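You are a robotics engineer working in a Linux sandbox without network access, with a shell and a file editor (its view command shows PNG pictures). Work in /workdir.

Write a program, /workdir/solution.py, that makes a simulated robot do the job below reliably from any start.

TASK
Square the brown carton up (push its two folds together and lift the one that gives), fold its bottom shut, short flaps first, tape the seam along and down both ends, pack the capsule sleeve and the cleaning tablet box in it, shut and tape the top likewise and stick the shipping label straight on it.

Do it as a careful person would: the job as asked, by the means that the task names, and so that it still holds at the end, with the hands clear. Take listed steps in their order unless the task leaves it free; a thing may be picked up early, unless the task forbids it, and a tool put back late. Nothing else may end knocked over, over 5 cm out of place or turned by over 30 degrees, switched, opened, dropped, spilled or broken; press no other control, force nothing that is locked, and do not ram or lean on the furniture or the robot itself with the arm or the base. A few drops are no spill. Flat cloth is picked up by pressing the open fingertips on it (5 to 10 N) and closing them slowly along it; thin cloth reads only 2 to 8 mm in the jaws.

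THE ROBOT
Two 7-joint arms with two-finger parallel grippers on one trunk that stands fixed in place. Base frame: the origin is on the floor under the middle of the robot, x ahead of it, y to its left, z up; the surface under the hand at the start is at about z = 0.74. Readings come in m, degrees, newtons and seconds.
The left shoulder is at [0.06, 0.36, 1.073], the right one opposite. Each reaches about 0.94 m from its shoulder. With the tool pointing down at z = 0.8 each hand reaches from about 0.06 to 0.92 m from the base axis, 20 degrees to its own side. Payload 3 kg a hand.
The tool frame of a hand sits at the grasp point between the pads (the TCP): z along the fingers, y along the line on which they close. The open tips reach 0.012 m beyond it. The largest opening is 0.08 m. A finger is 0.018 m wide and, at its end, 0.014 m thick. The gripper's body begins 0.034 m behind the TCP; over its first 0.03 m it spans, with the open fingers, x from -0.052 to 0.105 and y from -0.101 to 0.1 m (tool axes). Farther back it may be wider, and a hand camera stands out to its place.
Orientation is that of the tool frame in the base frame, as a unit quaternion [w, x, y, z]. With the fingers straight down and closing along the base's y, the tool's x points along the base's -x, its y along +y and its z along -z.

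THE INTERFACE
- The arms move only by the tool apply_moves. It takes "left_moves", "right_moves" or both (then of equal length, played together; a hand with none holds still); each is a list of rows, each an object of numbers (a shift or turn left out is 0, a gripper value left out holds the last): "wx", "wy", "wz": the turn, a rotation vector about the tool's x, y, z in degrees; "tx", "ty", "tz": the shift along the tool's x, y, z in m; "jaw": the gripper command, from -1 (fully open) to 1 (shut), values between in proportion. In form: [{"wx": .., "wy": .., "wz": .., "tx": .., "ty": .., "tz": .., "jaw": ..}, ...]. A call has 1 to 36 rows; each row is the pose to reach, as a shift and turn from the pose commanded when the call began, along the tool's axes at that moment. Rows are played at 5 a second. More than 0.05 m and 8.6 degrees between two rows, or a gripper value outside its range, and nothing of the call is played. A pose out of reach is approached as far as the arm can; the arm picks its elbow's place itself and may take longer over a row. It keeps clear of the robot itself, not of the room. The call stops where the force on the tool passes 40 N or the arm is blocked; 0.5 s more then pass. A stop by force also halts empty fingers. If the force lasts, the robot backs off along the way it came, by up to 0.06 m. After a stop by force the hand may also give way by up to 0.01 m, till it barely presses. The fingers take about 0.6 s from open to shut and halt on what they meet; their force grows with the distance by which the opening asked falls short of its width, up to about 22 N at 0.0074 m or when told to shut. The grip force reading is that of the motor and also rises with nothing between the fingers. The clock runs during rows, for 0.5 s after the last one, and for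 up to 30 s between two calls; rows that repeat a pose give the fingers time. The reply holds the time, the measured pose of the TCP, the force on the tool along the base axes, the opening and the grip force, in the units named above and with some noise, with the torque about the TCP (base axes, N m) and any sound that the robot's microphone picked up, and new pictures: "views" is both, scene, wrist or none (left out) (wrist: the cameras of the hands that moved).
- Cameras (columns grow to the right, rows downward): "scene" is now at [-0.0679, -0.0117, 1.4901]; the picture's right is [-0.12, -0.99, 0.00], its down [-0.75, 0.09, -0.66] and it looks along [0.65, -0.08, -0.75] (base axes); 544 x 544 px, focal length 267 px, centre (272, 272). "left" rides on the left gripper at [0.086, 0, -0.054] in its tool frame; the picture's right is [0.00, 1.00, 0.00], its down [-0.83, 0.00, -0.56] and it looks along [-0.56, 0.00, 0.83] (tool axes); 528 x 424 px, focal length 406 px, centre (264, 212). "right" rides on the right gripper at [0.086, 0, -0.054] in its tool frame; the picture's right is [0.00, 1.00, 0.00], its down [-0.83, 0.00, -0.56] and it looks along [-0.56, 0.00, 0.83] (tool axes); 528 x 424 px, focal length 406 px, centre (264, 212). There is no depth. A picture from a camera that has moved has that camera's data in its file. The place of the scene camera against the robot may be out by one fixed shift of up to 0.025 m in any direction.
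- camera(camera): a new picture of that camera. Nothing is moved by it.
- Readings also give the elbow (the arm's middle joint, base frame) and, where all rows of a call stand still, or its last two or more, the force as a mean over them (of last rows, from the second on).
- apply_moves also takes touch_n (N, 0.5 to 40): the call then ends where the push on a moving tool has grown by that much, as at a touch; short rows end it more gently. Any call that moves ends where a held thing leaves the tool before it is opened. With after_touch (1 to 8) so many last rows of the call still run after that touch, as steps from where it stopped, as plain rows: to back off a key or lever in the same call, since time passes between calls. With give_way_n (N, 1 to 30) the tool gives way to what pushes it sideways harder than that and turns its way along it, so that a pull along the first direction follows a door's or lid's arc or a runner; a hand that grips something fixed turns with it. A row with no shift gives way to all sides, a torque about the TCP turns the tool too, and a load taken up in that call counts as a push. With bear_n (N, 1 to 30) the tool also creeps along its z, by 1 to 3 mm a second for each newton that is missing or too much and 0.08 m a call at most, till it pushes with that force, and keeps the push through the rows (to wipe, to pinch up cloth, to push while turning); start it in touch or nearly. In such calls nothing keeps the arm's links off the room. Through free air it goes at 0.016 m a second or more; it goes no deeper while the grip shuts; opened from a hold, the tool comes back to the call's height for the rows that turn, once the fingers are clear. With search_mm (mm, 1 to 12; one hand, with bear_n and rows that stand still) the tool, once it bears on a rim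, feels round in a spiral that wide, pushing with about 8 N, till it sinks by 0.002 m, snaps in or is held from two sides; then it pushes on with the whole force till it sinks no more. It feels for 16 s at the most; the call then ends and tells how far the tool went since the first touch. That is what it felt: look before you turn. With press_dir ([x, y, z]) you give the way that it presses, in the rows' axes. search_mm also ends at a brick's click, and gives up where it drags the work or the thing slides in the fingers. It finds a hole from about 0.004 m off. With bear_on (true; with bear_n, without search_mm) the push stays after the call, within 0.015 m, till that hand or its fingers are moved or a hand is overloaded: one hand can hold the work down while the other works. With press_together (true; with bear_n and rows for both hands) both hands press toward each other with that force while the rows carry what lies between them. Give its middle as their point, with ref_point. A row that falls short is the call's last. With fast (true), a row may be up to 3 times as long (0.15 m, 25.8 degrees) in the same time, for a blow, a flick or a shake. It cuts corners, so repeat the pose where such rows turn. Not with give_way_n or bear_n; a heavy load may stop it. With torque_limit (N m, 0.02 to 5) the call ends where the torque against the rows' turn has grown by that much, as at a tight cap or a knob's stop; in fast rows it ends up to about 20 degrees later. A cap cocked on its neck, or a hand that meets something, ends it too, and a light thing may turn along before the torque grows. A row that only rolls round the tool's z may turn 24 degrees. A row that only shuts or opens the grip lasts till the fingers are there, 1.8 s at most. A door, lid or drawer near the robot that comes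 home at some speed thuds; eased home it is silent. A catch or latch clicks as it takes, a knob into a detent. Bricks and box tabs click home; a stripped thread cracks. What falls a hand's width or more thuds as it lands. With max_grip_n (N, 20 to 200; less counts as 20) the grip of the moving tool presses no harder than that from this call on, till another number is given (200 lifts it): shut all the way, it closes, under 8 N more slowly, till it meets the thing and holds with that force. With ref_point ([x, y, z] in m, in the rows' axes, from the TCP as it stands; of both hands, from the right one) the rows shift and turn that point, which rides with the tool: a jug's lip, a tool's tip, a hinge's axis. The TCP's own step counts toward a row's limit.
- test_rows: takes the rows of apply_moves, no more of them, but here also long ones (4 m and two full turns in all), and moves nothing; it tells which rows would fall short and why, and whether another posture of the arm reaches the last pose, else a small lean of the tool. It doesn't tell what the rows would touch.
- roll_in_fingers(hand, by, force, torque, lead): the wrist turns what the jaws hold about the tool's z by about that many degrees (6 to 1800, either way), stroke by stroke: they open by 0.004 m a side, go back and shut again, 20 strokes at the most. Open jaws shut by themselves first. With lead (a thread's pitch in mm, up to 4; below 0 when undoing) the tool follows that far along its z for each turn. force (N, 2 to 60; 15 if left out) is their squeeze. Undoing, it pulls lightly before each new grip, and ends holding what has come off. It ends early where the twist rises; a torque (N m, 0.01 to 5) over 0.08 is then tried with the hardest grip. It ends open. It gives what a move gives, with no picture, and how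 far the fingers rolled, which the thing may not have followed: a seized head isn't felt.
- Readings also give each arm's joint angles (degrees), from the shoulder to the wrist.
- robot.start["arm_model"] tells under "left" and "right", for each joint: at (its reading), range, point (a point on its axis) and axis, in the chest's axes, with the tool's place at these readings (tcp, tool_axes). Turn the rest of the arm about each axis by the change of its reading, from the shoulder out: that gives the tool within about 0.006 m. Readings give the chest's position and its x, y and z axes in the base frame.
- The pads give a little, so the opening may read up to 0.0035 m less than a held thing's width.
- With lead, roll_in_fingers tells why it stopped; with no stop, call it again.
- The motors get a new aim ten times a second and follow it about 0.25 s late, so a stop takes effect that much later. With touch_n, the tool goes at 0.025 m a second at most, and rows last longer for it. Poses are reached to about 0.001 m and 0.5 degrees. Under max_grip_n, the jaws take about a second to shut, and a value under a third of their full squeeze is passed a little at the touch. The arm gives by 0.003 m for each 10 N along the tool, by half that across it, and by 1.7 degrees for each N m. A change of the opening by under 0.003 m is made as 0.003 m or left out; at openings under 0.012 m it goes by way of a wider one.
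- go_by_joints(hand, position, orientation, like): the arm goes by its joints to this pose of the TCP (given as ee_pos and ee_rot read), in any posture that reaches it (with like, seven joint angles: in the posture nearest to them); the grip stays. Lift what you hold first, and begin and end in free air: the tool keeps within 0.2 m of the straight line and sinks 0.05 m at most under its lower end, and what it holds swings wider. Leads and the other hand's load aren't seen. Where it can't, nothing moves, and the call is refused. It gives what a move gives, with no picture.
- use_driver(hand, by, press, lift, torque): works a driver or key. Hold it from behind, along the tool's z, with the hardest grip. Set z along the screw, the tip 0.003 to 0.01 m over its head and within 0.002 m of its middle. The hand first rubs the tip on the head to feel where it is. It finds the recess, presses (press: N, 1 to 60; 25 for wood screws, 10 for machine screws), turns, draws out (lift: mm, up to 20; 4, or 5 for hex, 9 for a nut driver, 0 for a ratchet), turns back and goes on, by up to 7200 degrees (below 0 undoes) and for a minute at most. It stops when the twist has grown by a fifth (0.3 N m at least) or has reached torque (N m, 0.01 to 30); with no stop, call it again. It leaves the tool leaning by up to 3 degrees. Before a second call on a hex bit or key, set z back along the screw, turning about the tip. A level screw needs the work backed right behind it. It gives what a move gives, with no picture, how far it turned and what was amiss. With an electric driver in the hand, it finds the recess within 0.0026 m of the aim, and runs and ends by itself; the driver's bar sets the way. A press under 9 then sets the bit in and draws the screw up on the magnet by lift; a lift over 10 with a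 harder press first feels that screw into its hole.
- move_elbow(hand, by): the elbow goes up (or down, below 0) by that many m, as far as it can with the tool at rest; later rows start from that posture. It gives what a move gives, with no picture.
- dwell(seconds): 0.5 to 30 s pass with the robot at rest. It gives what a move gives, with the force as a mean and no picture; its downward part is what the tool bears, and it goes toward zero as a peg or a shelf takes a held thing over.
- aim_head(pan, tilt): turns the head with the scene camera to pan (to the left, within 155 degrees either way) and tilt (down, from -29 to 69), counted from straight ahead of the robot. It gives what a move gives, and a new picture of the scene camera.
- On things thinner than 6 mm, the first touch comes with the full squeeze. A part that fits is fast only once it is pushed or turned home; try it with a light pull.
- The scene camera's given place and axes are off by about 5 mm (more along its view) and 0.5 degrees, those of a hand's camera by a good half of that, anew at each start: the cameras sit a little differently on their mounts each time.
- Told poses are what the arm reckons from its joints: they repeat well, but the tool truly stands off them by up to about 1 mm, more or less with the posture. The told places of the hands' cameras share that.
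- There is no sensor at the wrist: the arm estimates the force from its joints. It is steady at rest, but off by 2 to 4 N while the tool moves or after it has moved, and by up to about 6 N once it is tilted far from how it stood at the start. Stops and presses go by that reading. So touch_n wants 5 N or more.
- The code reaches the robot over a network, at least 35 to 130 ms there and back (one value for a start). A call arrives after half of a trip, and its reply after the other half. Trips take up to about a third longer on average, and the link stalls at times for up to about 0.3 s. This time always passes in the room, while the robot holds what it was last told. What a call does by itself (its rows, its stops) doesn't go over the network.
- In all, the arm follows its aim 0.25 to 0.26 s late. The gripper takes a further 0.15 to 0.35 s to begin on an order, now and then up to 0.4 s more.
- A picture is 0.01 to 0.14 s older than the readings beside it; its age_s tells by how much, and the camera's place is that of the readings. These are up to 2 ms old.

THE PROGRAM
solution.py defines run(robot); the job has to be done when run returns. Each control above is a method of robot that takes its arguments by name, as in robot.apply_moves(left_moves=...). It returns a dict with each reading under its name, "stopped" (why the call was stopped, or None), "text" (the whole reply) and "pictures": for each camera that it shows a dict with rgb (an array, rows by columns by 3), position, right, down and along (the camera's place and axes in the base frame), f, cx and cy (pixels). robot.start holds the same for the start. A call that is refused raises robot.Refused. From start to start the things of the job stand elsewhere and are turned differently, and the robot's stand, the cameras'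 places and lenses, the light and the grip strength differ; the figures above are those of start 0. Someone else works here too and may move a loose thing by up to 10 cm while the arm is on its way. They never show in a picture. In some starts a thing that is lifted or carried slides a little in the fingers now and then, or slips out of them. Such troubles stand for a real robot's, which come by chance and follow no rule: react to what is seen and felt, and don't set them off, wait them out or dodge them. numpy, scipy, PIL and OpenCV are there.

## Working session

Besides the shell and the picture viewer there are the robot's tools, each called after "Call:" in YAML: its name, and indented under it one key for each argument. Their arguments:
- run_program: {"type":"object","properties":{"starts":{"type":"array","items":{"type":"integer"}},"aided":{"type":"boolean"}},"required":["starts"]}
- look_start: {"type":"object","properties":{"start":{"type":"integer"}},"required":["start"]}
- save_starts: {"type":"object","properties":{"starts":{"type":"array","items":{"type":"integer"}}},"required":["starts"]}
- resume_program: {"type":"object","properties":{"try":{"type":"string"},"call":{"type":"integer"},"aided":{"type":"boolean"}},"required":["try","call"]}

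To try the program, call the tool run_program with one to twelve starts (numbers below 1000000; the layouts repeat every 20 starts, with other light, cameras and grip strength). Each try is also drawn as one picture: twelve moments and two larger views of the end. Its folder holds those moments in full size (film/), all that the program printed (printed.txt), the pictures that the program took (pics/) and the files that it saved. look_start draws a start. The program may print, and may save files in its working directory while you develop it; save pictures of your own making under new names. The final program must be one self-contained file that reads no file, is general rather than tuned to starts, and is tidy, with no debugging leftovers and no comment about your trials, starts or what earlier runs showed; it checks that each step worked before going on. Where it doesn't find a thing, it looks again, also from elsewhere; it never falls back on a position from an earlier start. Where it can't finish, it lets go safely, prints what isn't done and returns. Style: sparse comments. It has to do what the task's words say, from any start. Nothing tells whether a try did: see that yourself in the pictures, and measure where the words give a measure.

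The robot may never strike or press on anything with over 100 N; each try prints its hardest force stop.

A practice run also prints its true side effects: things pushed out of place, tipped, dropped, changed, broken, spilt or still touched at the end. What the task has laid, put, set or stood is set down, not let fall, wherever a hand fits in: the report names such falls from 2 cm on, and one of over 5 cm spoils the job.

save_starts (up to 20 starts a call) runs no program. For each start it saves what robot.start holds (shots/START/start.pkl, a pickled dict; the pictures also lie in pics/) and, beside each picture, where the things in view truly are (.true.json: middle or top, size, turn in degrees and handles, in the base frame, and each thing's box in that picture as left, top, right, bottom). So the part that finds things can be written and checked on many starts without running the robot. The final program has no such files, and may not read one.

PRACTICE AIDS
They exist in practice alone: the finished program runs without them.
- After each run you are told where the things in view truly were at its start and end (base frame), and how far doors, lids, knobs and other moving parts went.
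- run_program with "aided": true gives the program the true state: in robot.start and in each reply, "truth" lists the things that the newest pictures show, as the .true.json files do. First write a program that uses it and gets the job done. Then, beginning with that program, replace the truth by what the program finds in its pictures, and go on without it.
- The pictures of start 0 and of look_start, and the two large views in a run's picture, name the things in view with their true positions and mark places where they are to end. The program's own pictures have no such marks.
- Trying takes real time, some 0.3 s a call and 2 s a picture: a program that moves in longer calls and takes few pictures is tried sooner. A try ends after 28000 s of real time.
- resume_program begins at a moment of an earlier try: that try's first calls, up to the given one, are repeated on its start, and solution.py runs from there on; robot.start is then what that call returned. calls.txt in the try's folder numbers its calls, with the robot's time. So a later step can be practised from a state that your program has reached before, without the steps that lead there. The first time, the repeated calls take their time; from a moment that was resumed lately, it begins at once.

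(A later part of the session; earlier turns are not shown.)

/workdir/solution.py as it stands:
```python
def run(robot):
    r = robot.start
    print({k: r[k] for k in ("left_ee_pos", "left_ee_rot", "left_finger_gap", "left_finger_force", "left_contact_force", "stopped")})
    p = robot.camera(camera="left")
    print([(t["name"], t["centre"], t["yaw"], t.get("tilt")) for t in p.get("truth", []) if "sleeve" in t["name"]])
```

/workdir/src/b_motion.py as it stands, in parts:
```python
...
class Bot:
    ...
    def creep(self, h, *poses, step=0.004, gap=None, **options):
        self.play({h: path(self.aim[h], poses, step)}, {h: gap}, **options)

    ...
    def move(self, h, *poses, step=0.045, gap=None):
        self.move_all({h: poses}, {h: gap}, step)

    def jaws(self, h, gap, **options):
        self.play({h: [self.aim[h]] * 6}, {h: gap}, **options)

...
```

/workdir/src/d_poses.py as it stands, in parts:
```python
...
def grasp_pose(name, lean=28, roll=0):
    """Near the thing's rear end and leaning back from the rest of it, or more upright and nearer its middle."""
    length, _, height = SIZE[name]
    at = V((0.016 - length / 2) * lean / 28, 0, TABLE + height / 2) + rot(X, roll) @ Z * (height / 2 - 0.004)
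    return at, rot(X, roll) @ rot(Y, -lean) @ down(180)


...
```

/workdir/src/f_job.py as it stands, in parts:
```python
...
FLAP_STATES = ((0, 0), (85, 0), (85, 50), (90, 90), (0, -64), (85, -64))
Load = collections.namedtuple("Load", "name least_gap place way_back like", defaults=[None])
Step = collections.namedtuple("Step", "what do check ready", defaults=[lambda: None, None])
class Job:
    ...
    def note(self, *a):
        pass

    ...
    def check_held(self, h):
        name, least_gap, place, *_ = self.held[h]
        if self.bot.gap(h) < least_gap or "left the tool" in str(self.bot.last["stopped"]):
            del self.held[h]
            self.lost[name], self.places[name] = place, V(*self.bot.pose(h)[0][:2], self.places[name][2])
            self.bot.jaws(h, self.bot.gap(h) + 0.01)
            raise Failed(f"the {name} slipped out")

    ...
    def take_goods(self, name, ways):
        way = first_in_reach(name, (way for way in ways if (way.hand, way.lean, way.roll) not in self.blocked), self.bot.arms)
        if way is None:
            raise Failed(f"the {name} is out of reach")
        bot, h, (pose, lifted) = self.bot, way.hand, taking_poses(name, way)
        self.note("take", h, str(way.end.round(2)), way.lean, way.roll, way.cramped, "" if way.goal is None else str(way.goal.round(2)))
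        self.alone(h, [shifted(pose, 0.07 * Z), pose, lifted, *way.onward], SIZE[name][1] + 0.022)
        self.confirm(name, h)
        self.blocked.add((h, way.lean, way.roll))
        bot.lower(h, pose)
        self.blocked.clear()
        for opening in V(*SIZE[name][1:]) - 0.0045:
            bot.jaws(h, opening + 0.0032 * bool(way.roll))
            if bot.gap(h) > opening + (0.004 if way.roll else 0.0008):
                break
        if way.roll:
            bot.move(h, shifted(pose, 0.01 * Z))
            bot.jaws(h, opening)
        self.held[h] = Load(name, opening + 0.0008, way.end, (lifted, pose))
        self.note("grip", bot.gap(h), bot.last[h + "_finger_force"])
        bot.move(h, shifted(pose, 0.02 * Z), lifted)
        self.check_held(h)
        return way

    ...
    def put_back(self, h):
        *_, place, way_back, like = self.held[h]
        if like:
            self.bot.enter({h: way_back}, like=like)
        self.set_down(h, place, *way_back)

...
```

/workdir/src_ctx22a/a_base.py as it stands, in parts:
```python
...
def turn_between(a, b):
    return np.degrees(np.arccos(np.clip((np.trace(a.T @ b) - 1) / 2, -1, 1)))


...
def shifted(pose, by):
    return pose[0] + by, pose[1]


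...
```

Call:
resume_program:
  try: "182_start13014"
  call: 29
  aided: true

```text
start 13014: the program ran to its end; ended at 68 s after 1 calls; force stops 0; side effects: order sleeve is still touched; picture: runs/184_start13014/film.png
truly, at the start (base frame, m): brown carton middle [0.445, -0.05, 0.742], turned -90.0 degrees; capsule sleeve middle [0.65, -0.02, 0.76], turned -87.0 degrees; brown carton inside top [0.4, -0.05, 0.813], turned -90.0 degrees; cleaning tablet box middle [0.61, -0.207, 0.757], turned 77.0 degrees; shipping label middle [0.595, 0.21, 0.815], turned -90.0 degrees; label feeder middle [0.621, 0.21, 0.777], turned -90.0 degrees; brown carton right top flap middle [0.528, -0.22, 0.744], turned to -0.0 degrees (shut 90.0, open 0.0); red tape gun middle [0.509, -0.426, 0.769], turned 10.0 degrees; brown carton back top flap middle [0.531, -0.19, 0.751], turned to 0.0 degrees (shut 90.0, open 0.0); brown carton back wall middle [0.445, -0.19, 0.751], turned to 178.0 degrees (shut 90.0, open 0.0); brown carton left top flap middle [0.527, -0.02, 0.748], turned to 0.0 degrees (shut 90.0, open 0.0); long dark post middle [0.615, 0.405, 0.832], turned -90.0 degrees; brown carton left wall middle [0.445, -0.02, 0.748], turned to 2.0 degrees (shut 90.0, open 0.0); brown carton back bottom flap middle [0.359, -0.19, 0.751], turned to 0.0 degrees (shut 90.0, open 0.0); brown carton front top flap middle [0.531, -0.05, 0.742], turned to 0.0 degrees (shut 90.0, open 0.0); brown carton left bottom flap middle [0.363, -0.02, 0.748], turned to 0.0 degrees (shut 90.0, open 0.0)
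truly, at the end (base frame, m): capsule sleeve middle [0.648, -0.02, 0.76], turned -87.0 degrees; brown carton inside top [0.4, -0.05, 0.813], turned -90.0 degrees; cleaning tablet box middle [0.4, 0.261, 0.757], turned 60.0 degrees; shipping label middle [0.595, 0.21, 0.815], turned -90.0 degrees; brown carton left top flap middle [0.527, -0.02, 0.748], turned to 0.0 degrees (shut 90.0, open 0.0); label feeder middle [0.621, 0.21, 0.777], turned -90.0 degrees; brown carton left wall middle [0.445, -0.02, 0.748], turned to 2.0 degrees (shut 90.0, open 0.0); leaflet middle [0.819, -0.12, 0.873], turned -90.0 degrees; brown carton back top flap middle [0.531, -0.19, 0.751], turned to 0.0 degrees (shut 90.0, open 0.0); brown carton right top flap middle [0.528, -0.22, 0.744], turned to -0.0 degrees (shut 90.0, open 0.0); brown carton left bottom flap middle [0.363, -0.02, 0.748], turned to 0.0 degrees (shut 90.0, open 0.0); brown carton front bottom flap middle [0.359, -0.05, 0.742], turned to 0.0 degrees (shut 90.0, open 0.0); brown carton back wall middle [0.445, -0.19, 0.751], turned to 178.0 degrees (shut 90.0, open 0.0); brown carton right wall middle [0.445, -0.22, 0.744], turned to 2.0 degrees (shut 90.0, open 0.0); red tape gun middle [0.509, -0.426, 0.769], turned 10.0 degrees; folded orange t-shirt middle [0.522, -0.635, 0.791], turned -90.0 degrees
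truly, parts that move: brown carton right top flap turns from 90 (shut) to 0 (open) degrees: -0 at the start, -0 to -0 on the way, -0 at the end; brown carton back top flap turns from 90 (shut) to 0 (open) degrees: 0 at the start, 0 to 0 on the way, 0 at the end; brown carton back wall turns from 90 (shut) to 0 (open) degrees: 178 at the start, 178 to 178 on the way, 178 at the end; brown carton left top flap turns from 90 (shut) to 0 (open) degrees: 0 at the start, 0 to 0 on the way, 0 at the end; brown carton left wall turns from 90 (shut) to 0 (open) degrees: 2 at the start, 2 to 2 on the way, 2 at the end; brown carton back bottom flap turns from 90 (shut) to 0 (open) degrees: 0 at the start, 0 to 0 on the way, 0 at the end; brown carton front top flap turns from 90 (shut) to 0 (open) degrees: 0 at the start, 0 to 0 on the way, 0 at the end; brown carton left bottom flap turns from 90 (shut) to 0 (open) degrees: 0 at the start, 0 to 0 on the way, 0 at the end
{'left_ee_pos': [0.6438, 0.0381, 0.7762], 'left_ee_rot': [-0.083, -0.675, 0.687, -0.256], 'left_finger_gap': 0.0414, 'left_finger_force': 15.4, 'left_contact_force': [0.8, 1.1, 3.4], 'stopped': None}
[('capsule sleeve', [0.648, -0.02, 0.76], -87.0, 1)]
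```

```bash
cd /workdir; grep -h -A1 "^  take" runs/1[2-8]*/log.txt | grep -v "^--" | awk '/take/{t=$0;next} /grip/{print t " | " $0}' | awk '{print}' | grep -v " 0 0\.[0-9]* " | cut -c1-130 | head -30; grep -h "^  take" runs/1[2-8]*/log.txt | wc -l
```

```text
137
```

Call:
resume_program:
  try: "182_start13014"
  call: 31
  aided: true

```text
start 13014: the program ran to its end; ended at 71 s after 1 calls; force stops 0; side effects: order sleeve broken; order sleeve is still touched; picture: runs/185_start13014/film.png
truly, at the start (base frame, m): brown carton middle [0.445, -0.05, 0.742], turned -90.0 degrees; capsule sleeve middle [0.65, -0.02, 0.76], turned -87.0 degrees; brown carton inside top [0.4, -0.05, 0.813], turned -90.0 degrees; cleaning tablet box middle [0.61, -0.207, 0.757], turned 77.0 degrees; shipping label middle [0.595, 0.21, 0.815], turned -90.0 degrees; label feeder middle [0.621, 0.21, 0.777], turned -90.0 degrees; brown carton right top flap middle [0.528, -0.22, 0.744], turned to -0.0 degrees (shut 90.0, open 0.0); red tape gun middle [0.509, -0.426, 0.769], turned 10.0 degrees; brown carton back top flap middle [0.531, -0.19, 0.751], turned to 0.0 degrees (shut 90.0, open 0.0); brown carton back wall middle [0.445, -0.19, 0.751], turned to 178.0 degrees (shut 90.0, open 0.0); brown carton left top flap middle [0.527, -0.02, 0.748], turned to 0.0 degrees (shut 90.0, open 0.0); long dark post middle [0.615, 0.405, 0.832], turned -90.0 degrees; brown carton left wall middle [0.445, -0.02, 0.748], turned to 2.0 degrees (shut 90.0, open 0.0); brown carton back bottom flap middle [0.359, -0.19, 0.751], turned to 0.0 degrees (shut 90.0, open 0.0); brown carton front top flap middle [0.531, -0.05, 0.742], turned to 0.0 degrees (shut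 90.0, open 0.0); brown carton left bottom flap middle [0.363, -0.02, 0.748], turned to 0.0 degrees (shut 90.0, open 0.0)
truly, at the end (base frame, m): capsule sleeve middle [0.648, -0.019, 0.768], turned -87.0 degrees; brown carton inside top [0.4, -0.05, 0.813], turned -90.0 degrees; cleaning tablet box middle [0.4, 0.261, 0.757], turned 60.0 degrees; shipping label middle [0.595, 0.21, 0.815], turned -90.0 degrees; brown carton left top flap middle [0.527, -0.02, 0.748], turned to 0.0 degrees (shut 90.0, open 0.0); label feeder middle [0.621, 0.21, 0.777], turned -90.0 degrees; brown carton left wall middle [0.445, -0.02, 0.748], turned to 2.0 degrees (shut 90.0, open 0.0); leaflet middle [0.819, -0.12, 0.873], turned -90.0 degrees; brown carton back top flap middle [0.531, -0.19, 0.751], turned to 0.0 degrees (shut 90.0, open 0.0); brown carton right top flap middle [0.528, -0.22, 0.744], turned to -0.0 degrees (shut 90.0, open 0.0); brown carton left bottom flap middle [0.363, -0.02, 0.748], turned to 0.0 degrees (shut 90.0, open 0.0); brown carton front bottom flap middle [0.359, -0.05, 0.742], turned to 0.0 degrees (shut 90.0, open 0.0); brown carton back wall middle [0.445, -0.19, 0.751], turned to 178.0 degrees (shut 90.0, open 0.0); brown carton right wall middle [0.445, -0.22, 0.744], turned to 2.0 degrees (shut 90.0, open 0.0); red tape gun middle [0.509, -0.426, 0.769], turned 10.0 degrees; folded orange t-shirt middle [0.522, -0.635, 0.791], turned -90.0 degrees
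truly, parts that move: brown carton right top flap turns from 90 (shut) to 0 (open) degrees: -0 at the start, -0 to -0 on the way, -0 at the end; brown carton back top flap turns from 90 (shut) to 0 (open) degrees: 0 at the start, 0 to 0 on the way, 0 at the end; brown carton back wall turns from 90 (shut) to 0 (open) degrees: 178 at the start, 178 to 178 on the way, 178 at the end; brown carton left top flap turns from 90 (shut) to 0 (open) degrees: 0 at the start, 0 to 0 on the way, 0 at the end; brown carton left wall turns from 90 (shut) to 0 (open) degrees: 2 at the start, 2 to 2 on the way, 2 at the end; brown carton back bottom flap turns from 90 (shut) to 0 (open) degrees: 0 at the start, 0 to 0 on the way, 0 at the end; brown carton front top flap turns from 90 (shut) to 0 (open) degrees: 0 at the start, 0 to 0 on the way, 0 at the end; brown carton left bottom flap turns from 90 (shut) to 0 (open) degrees: 0 at the start, 0 to 0 on the way, 0 at the end
{'left_ee_pos': [0.6434, 0.0384, 0.7855], 'left_ee_rot': [-0.082, -0.675, 0.688, -0.254], 'left_finger_gap': 0.0378, 'left_finger_force': 13.7, 'left_contact_force': [0.8, 0.9, -0.5], 'stopped': None}
[('capsule sleeve', [0.648, -0.019, 0.768], -87.0, 4)]
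```

```bash
cd /workdir && grep -h "^  take\|^  grip" runs/1[2-8]*/log.txt | paste - - | grep "take.*grip" | sed 's/\[[^]]*\]/P/g' | awk '{print $4, $5, $(NF-1), $NF}' | awk '{k=($2==0?"plain":"rolled"); n[k]++; if($2!=0) print} END{for(k in n) print k, n[k]}'
```

```text
-14 -14 0.0409 25.8000
0 -14 0.0470 21.2000
0 -14 0.0442 33.5000
-14 -14 0.0371 16.7000
28 14 0.0437 23.6000
0 -14 0.0468 21.5000
28 14 0.0468 21.7000
0 -14 0.0418 15.0000
28 14 0.0410 21.2000
28 14 0.0465 20.4000
-14 -14 0.0464 17.1000
14 -14 0.0417 19.2000
28 14 0.0380 17.5000
0 -14 0.0472 22.2000
0 -14 0.0408 24.2000
28 -14 0.0449 21.0000
0 -14 0.0451 16.6000
0 -14 0.0471 27.7000
28 14 0.0468 28.6000
0 -14 0.0470 19.9000
0 -14 0.0472 22.2000
-14 -14 0.0397 13.1000
-14 -14 0.0401 12.8000
28 14 0.0456 29.0000
plain 107
rolled 24
```

```bash
cd /workdir && cat > /tmp/x.py <<'EOF'


def run(robot):
    bot = Bot(robot)
    def show(tag):
        p = robot.camera(camera="left")
        print(tag, bot.gap(L), bot.last["left_finger_force"], [(t["centre"], t.get("tilt")) for t in p.get("truth", []) if "capsule sleeve" == t["name"]])
    end = V(0.648, -0.02, -87)
    roll = min((14, -14), key=lambda r: turn_between(on(end, grasp_pose(SLEEVE, 28, r))[1], bot.aim[L][1]))
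    pose = bot.aim[L]
    lifted = shifted(on(end, grasp_pose(SLEEVE, 28)), CARRY * Z)
    print(roll, turn_between(on(end, grasp_pose(SLEEVE, 28, roll))[1], pose[1]))
    show("gripped")
    bot.move(L, shifted(pose, 0.01 * Z)); show("1 cm")
    bot.move(L, shifted(pose, 0.02 * Z)); show("2 cm")
    bot.move(L, lifted); show("lifted")
    bot.move(L, shifted(lifted, V(-0.15, 0.1, 0))); show("carried")
    bot.move(L, lifted); show("back")
    bot.move(L, shifted(pose, 0.02 * Z)); bot.creep(L, pose, touch_n=10); show("down")
    bot.jaws(L, 0.062); bot.move(L, shifted(pose, 0.07 * Z)); show("free")
EOF
cat src/[a-f]_*.py /tmp/x.py > solution.py
```

```text
(no output)
```

Call:
resume_program:
  try: "182_start13014"
  call: 29
  aided: true

```text
start 13014: the program ran to its end; ended at 83 s after 17 calls; force stops 0; side effects: none; picture: runs/186_start13014/film.png
truly, at the start (base frame, m): brown carton middle [0.445, -0.05, 0.742], turned -90.0 degrees; capsule sleeve middle [0.65, -0.02, 0.76], turned -87.0 degrees; brown carton inside top [0.4, -0.05, 0.813], turned -90.0 degrees; cleaning tablet box middle [0.61, -0.207, 0.757], turned 77.0 degrees; shipping label middle [0.595, 0.21, 0.815], turned -90.0 degrees; label feeder middle [0.621, 0.21, 0.777], turned -90.0 degrees; brown carton right top flap middle [0.528, -0.22, 0.744], turned to -0.0 degrees (shut 90.0, open 0.0); red tape gun middle [0.509, -0.426, 0.769], turned 10.0 degrees; brown carton back top flap middle [0.531, -0.19, 0.751], turned to 0.0 degrees (shut 90.0, open 0.0); brown carton back wall middle [0.445, -0.19, 0.751], turned to 178.0 degrees (shut 90.0, open 0.0); brown carton left top flap middle [0.527, -0.02, 0.748], turned to 0.0 degrees (shut 90.0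, open 0.0); long dark post middle [0.615, 0.405, 0.832], turned -90.0 degrees; brown carton left wall middle [0.445, -0.02, 0.748], turned to 2.0 degrees (shut 90.0, open 0.0); brown carton back bottom flap middle [0.359, -0.19, 0.751], turned to 0.0 degrees (shut 90.0, open 0.0); brown carton front top flap middle [0.531, -0.05, 0.742], turned to 0.0 degrees (shut 90.0, open 0.0); brown carton left bottom flap middle [0.363, -0.02, 0.748], turned to 0.0 degrees (shut 90.0, open 0.0)
truly, at the end (base frame, m): capsule sleeve middle [0.65, -0.019, 0.76], turned -87.0 degrees; brown carton inside top [0.4, -0.05, 0.813], turned -90.0 degrees; cleaning tablet box middle [0.4, 0.261, 0.757], turned 60.0 degrees; shipping label middle [0.595, 0.21, 0.815], turned -90.0 degrees; brown carton left top flap middle [0.527, -0.02, 0.748], turned to 0.0 degrees (shut 90.0, open 0.0); brown carton front top flap middle [0.531, -0.05, 0.742], turned to 0.0 degrees (shut 90.0, open 0.0); label feeder middle [0.621, 0.21, 0.777], turned -90.0 degrees; brown carton left wall middle [0.445, -0.02, 0.748], turned to 2.0 degrees (shut 90.0, open 0.0); leaflet middle [0.819, -0.12, 0.873], turned -90.0 degrees; brown carton back top flap middle [0.531, -0.19, 0.751], turned to 0.0 degrees (shut 90.0, open 0.0); brown carton right top flap middle [0.528, -0.22, 0.744], turned to -0.0 degrees (shut 90.0, open 0.0); brown carton left bottom flap middle [0.363, -0.02, 0.748], turned to 0.0 degrees (shut 90.0, open 0.0); brown carton front bottom flap middle [0.359, -0.05, 0.742], turned to 0.0 degrees (shut 90.0, open 0.0); brown carton back wall middle [0.445, -0.19, 0.751], turned to 178.0 degrees (shut 90.0, open 0.0); red tape gun middle [0.509, -0.426, 0.769], turned 10.0 degrees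; brown carton right wall middle [0.445, -0.22, 0.744], turned to 2.0 degrees (shut 90.0, open 0.0)
truly, parts that move: brown carton right top flap turns from 90 (shut) to 0 (open) degrees: -0 at the start, -0 to -0 on the way, -0 at the end; brown carton back top flap turns from 90 (shut) to 0 (open) degrees: 0 at the start, 0 to 0 on the way, 0 at the end; brown carton back wall turns from 90 (shut) to 0 (open) degrees: 178 at the start, 178 to 178 on the way, 178 at the end; brown carton left top flap turns from 90 (shut) to 0 (open) degrees: 0 at the start, 0 to 0 on the way, 0 at the end; brown carton left wall turns from 90 (shut) to 0 (open) degrees: 2 at the start, 2 to 2 on the way, 2 at the end; brown carton back bottom flap turns from 90 (shut) to 0 (open) degrees: 0 at the start, 0 to 0 on the way, 0 at the end; brown carton front top flap turns from 90 (shut) to 0 (open) degrees: 0 at the start, 0 to 0 on the way, 0 at the end; brown carton left bottom flap turns from 90 (shut) to 0 (open) degrees: 0 at the start, 0 to 0 on the way, 0 at the end
14 0.6314077259656381
gripped 0.0414 15.4 [([0.648, -0.02, 0.76], 1)]
1 cm 0.0414 15.1 [([0.648, -0.019, 0.77], 1)]
2 cm 0.0414 14.3 [([0.648, -0.02, 0.78], 1)]
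lifted 0.041 14.6 [([0.646, -0.019, 0.879], 12)]
carried 0.0403 10.0 [([0.496, 0.081, 0.878], 9)]
back 0.0403 10.1 [([0.646, -0.019, 0.877], 9)]
down 0.04 10.3 [([0.649, -0.019, 0.762], 5)]
free 0.0619 0.0 [([0.65, -0.019, 0.76], 0)]
```

View /workdir/runs/182_start13017/film.png

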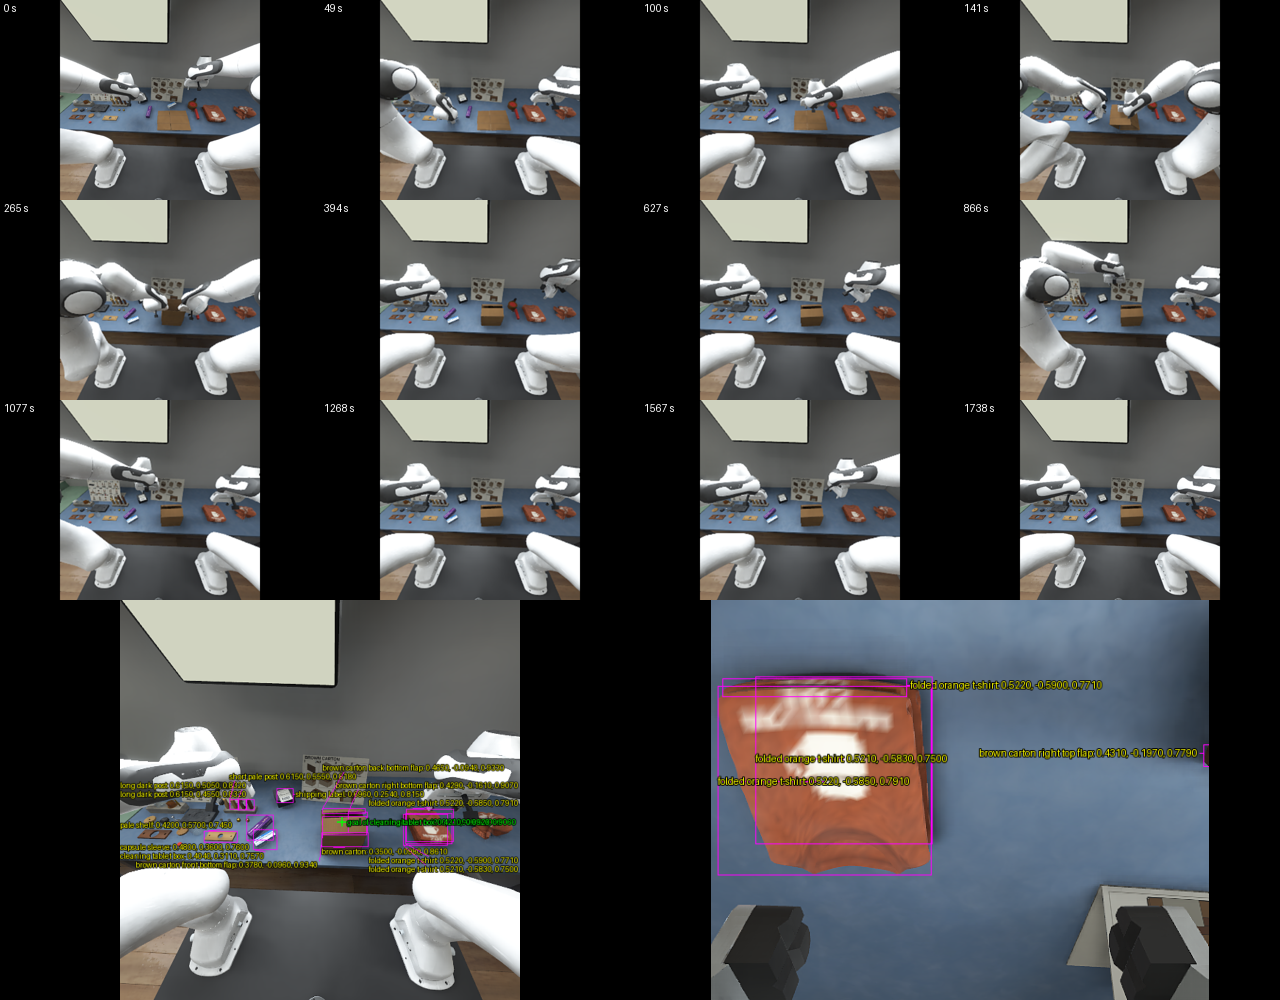

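```bash
cd /workdir && cp final_v13.py solution.py; grep -h "^  take\|^  grip" runs/1[3-8]*/log.txt | grep -A1 take | grep -v '^--' | sed 's/\[[^]]*\]/P/g' | awk '/take/{r=$5;next} /grip/{print (r==0?"plain":"rolled"), $2}' | sort | uniq -c | awk '{printf "%s %s x%s; ", $2,$3,$1}'; echo; sed -n '/def pack(/,/def take_label/p' src/f_job.py; d=runs/182_start13017;  awk 'NR>=186 && NR<=206{printf "%s:%s:%s  ", $1,$2,substr($4,1,6)}' $d/calls.txt; echo; awk 'NR>=128 && NR<=150{printf "%s:%s:%s  ", $1,$2,substr($4,1,6)}' $d/calls.txt; echo; ls $d/film
```

```text
plain 0.0378 x1; plain 0.0381 x2; plain 0.0382 x1; plain 0.0387 x3; plain 0.0389 x1; plain 0.0390 x3; plain 0.0391 x12; plain 0.0392 x8; plain 0.0393 x4; plain 0.0394 x8; plain 0.0434 x1; plain 0.0437 x2; plain 0.0438 x1; plain 0.0440 x9; plain 0.0441 x4; plain 0.0442 x8; plain 0.0443 x5; plain 0.0444 x7; plain 0.0445 x5; rolled 0.0380 x1; rolled 0.0397 x1; rolled 0.0401 x1; rolled 0.0408 x1; rolled 0.0410 x1; rolled 0.0417 x1; rolled 0.0418 x1; rolled 0.0449 x1; rolled 0.0451 x1; rolled 0.0456 x1; rolled 0.0464 x1; rolled 0.0465 x1; rolled 0.0468 x1; rolled 0.0470 x1; rolled 0.0471 x1; rolled 0.0472 x2; 
    def pack(self, name, others):
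        bot, place = self.bot, self.places[CARTON]
        if self.seen.holds(name, place):
            return
        room = self.room(GUN, LABEL, *others, extra=[solid(OPEN_CARTON, place)])
        way = self.take_goods(name, packings(name, self.locate(name), room, place))
        h, (*over, inside) = way.hand, way.onward
        bot.move(h, *over)
        self.check_held(h)
        bot.lower(h, inside, 0.015)
        bot.jaws(h, self.held.pop(h).least_gap + 0.0097)
        self.places[name] = place
        bot.move(h, shifted(bot.aim[h], 0.03 * Z), raised(bot.aim[h], 1.0), step=0.025)

    def take_label(self):
186:460.0:apply_  187:460.1:camera  188:462.8:apply_  189:465.0:apply_  190:467.4:apply_  191:472.1:apply_  192:474.2:apply_  193:475.4:apply_  194:476.8:apply_  195:479.0:apply_  196:483.5:apply_  197:485.7:apply_  198:487.0:apply_  199:491.0:go_by_  200:492.2:apply_  201:494.5:apply_  202:495.8:apply_  203:497.7:go_by_  204:500.1:apply_  205:500.1:camera  206:502.6:apply_  
128:344.6:apply_  129:344.7:camera  130:346.1:apply_  131:348.5:apply_  132:350.3:apply_  133:352.6:apply_  134:354.6:apply_  135:354.6:camera  136:357.3:apply_  137:359.6:apply_  138:361.5:apply_  139:363.6:apply_  140:365.8:apply_  141:368.4:apply_  142:369.6:apply_  143:373.6:go_by_  144:374.8:apply_  145:376.8:apply_  146:378.1:apply_  147:379.9:go_by_  148:382.5:apply_  149:382.6:camera  150:384.4:apply_  
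00_0s.png
01_49s.png
02_100s.png
03_141s.png
04_265s.png
05_394s.png
06_627s.png
07_866s.png
08_1077s.png
09_1268s.png
10_1567s.png
11_1738s.png
```

```bash
cd /workdir && cp -r src src_ctx22b && python - <<'EOF'
def sub(p, *pairs):
    s=open(p).read()
    for a,b in pairs:
        assert s.count(a)==1,(p,a,s.count(a))
        s=s.replace(a,b)
    open(p,'w').write(s)
s=open('src/f_job.py').read()
old=s[s.index("        for opening in V(*SIZE[name][1:])"):s.index('        self.note("grip"')]
sub('src/f_job.py',('"name least_gap place way_back like", defaults=[None]','"name least_gap place way_back like spare", defaults=[None, 0]'),
(old,'''        for opening, spare in itertools.product(V(*SIZE[name][1:]) - 0.0045, (0.0032, 0) if way.roll else (0,)):
            bot.jaws(h, opening + spare)
            if bot.gap(h) > opening + spare + 0.0013:
                break
        self.held[h] = Load(name, opening + 0.0008, way.end, (lifted, pose), spare=spare)
        if spare:
            bot.move(h, shifted(pose, 0.01 * Z))
            self.check_held(h)
'''),
('''        name, least_gap, place, *_ = self.held[h]
''','''        """A box taken askew is wider in the jaws. They close by the spare width only when it has come round."""
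        name, least_gap, place, *_, spare = self.held[h]
        if spare and self.bot.gap(h) < least_gap + spare + 0.0005:
            self.held[h] = self.held[h]._replace(spare=0)
            self.note("snug", self.bot.gap(h))
            self.bot.jaws(h, least_gap - 0.0008)
'''),
("        *_, place, way_back, like = self.held[h]\n","        _, _, place, way_back, like, _ = self.held[h]\n"))
EOF
grep -n "self.held\[h\]\|self.held\[R\]\|\.held\.pop" src/f_job.py | cut -c1-150; grep -l "^  take.* -\?14 0\.[0-9]* " runs/1[3-8]*/log.txt | while read f; do echo $f $(grep "^  take" $f | sed 's/\[[^]]*\]/P/g' | awk '$5!=0{print $4,$5}') $(grep -A1 "^  take" $f | sed 's/\[[^]]*\]/P/g' | awk '/take/{r=$5;next} /grip/&&r!=0{print $2}'); done | sort -u | head -20; ./mkdev.py 0 2
```

```text
184:        name, least_gap, place, *_, spare = self.held[h]
186:            self.held[h] = self.held[h]._replace(spare=0)
190:            del self.held[h]
202:        self.places[self.held.pop(h).name] = place
220:        self.held[h] = Load(name, opening + 0.0008, way.end, (lifted, pose), spare=spare)
365:        self.held[R] = Load(GUN, 0.015, place, way[::2], like)
370:        _, _, place, way_back, like, _ = self.held[h]
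595:        bot.jaws(h, self.held.pop(h).least_gap + 0.0097)
618:        self.held[h] = Load(LABEL, -1, label, (lifted, bent[-1]))
637:        del self.held[h]
670:                if h in self.held and self.held[h].name != keep:
671:                    bot.enter({h: self.held[h].way_back}, like=self.held[h].like)
672:                    self.set_down(h, self.held[h].place, *self.held[h].way_back)
runs/134_start600/log.txt 0 -14
runs/134_start602/log.txt 28 14
runs/134_start606/log.txt 28 14
runs/134_start607/log.txt -14 -14
runs/134_start609/log.txt 14 -14
runs/135_start602/log.txt 28 14
runs/136_start612/log.txt 0 -14
runs/136_start614/log.txt 0 -14
runs/136_start615/log.txt 28 -14
runs/136_start617/log.txt 0 -14
runs/136_start619/log.txt 0 -14 28 14
runs/139_start3007/log.txt 0 -14
runs/144_start612/log.txt 0 -14
runs/144_start616/log.txt 28 14
runs/152_start704/log.txt -14 -14
runs/153_start704/log.txt -14 -14
runs/155_start6006/log.txt 28 14
```

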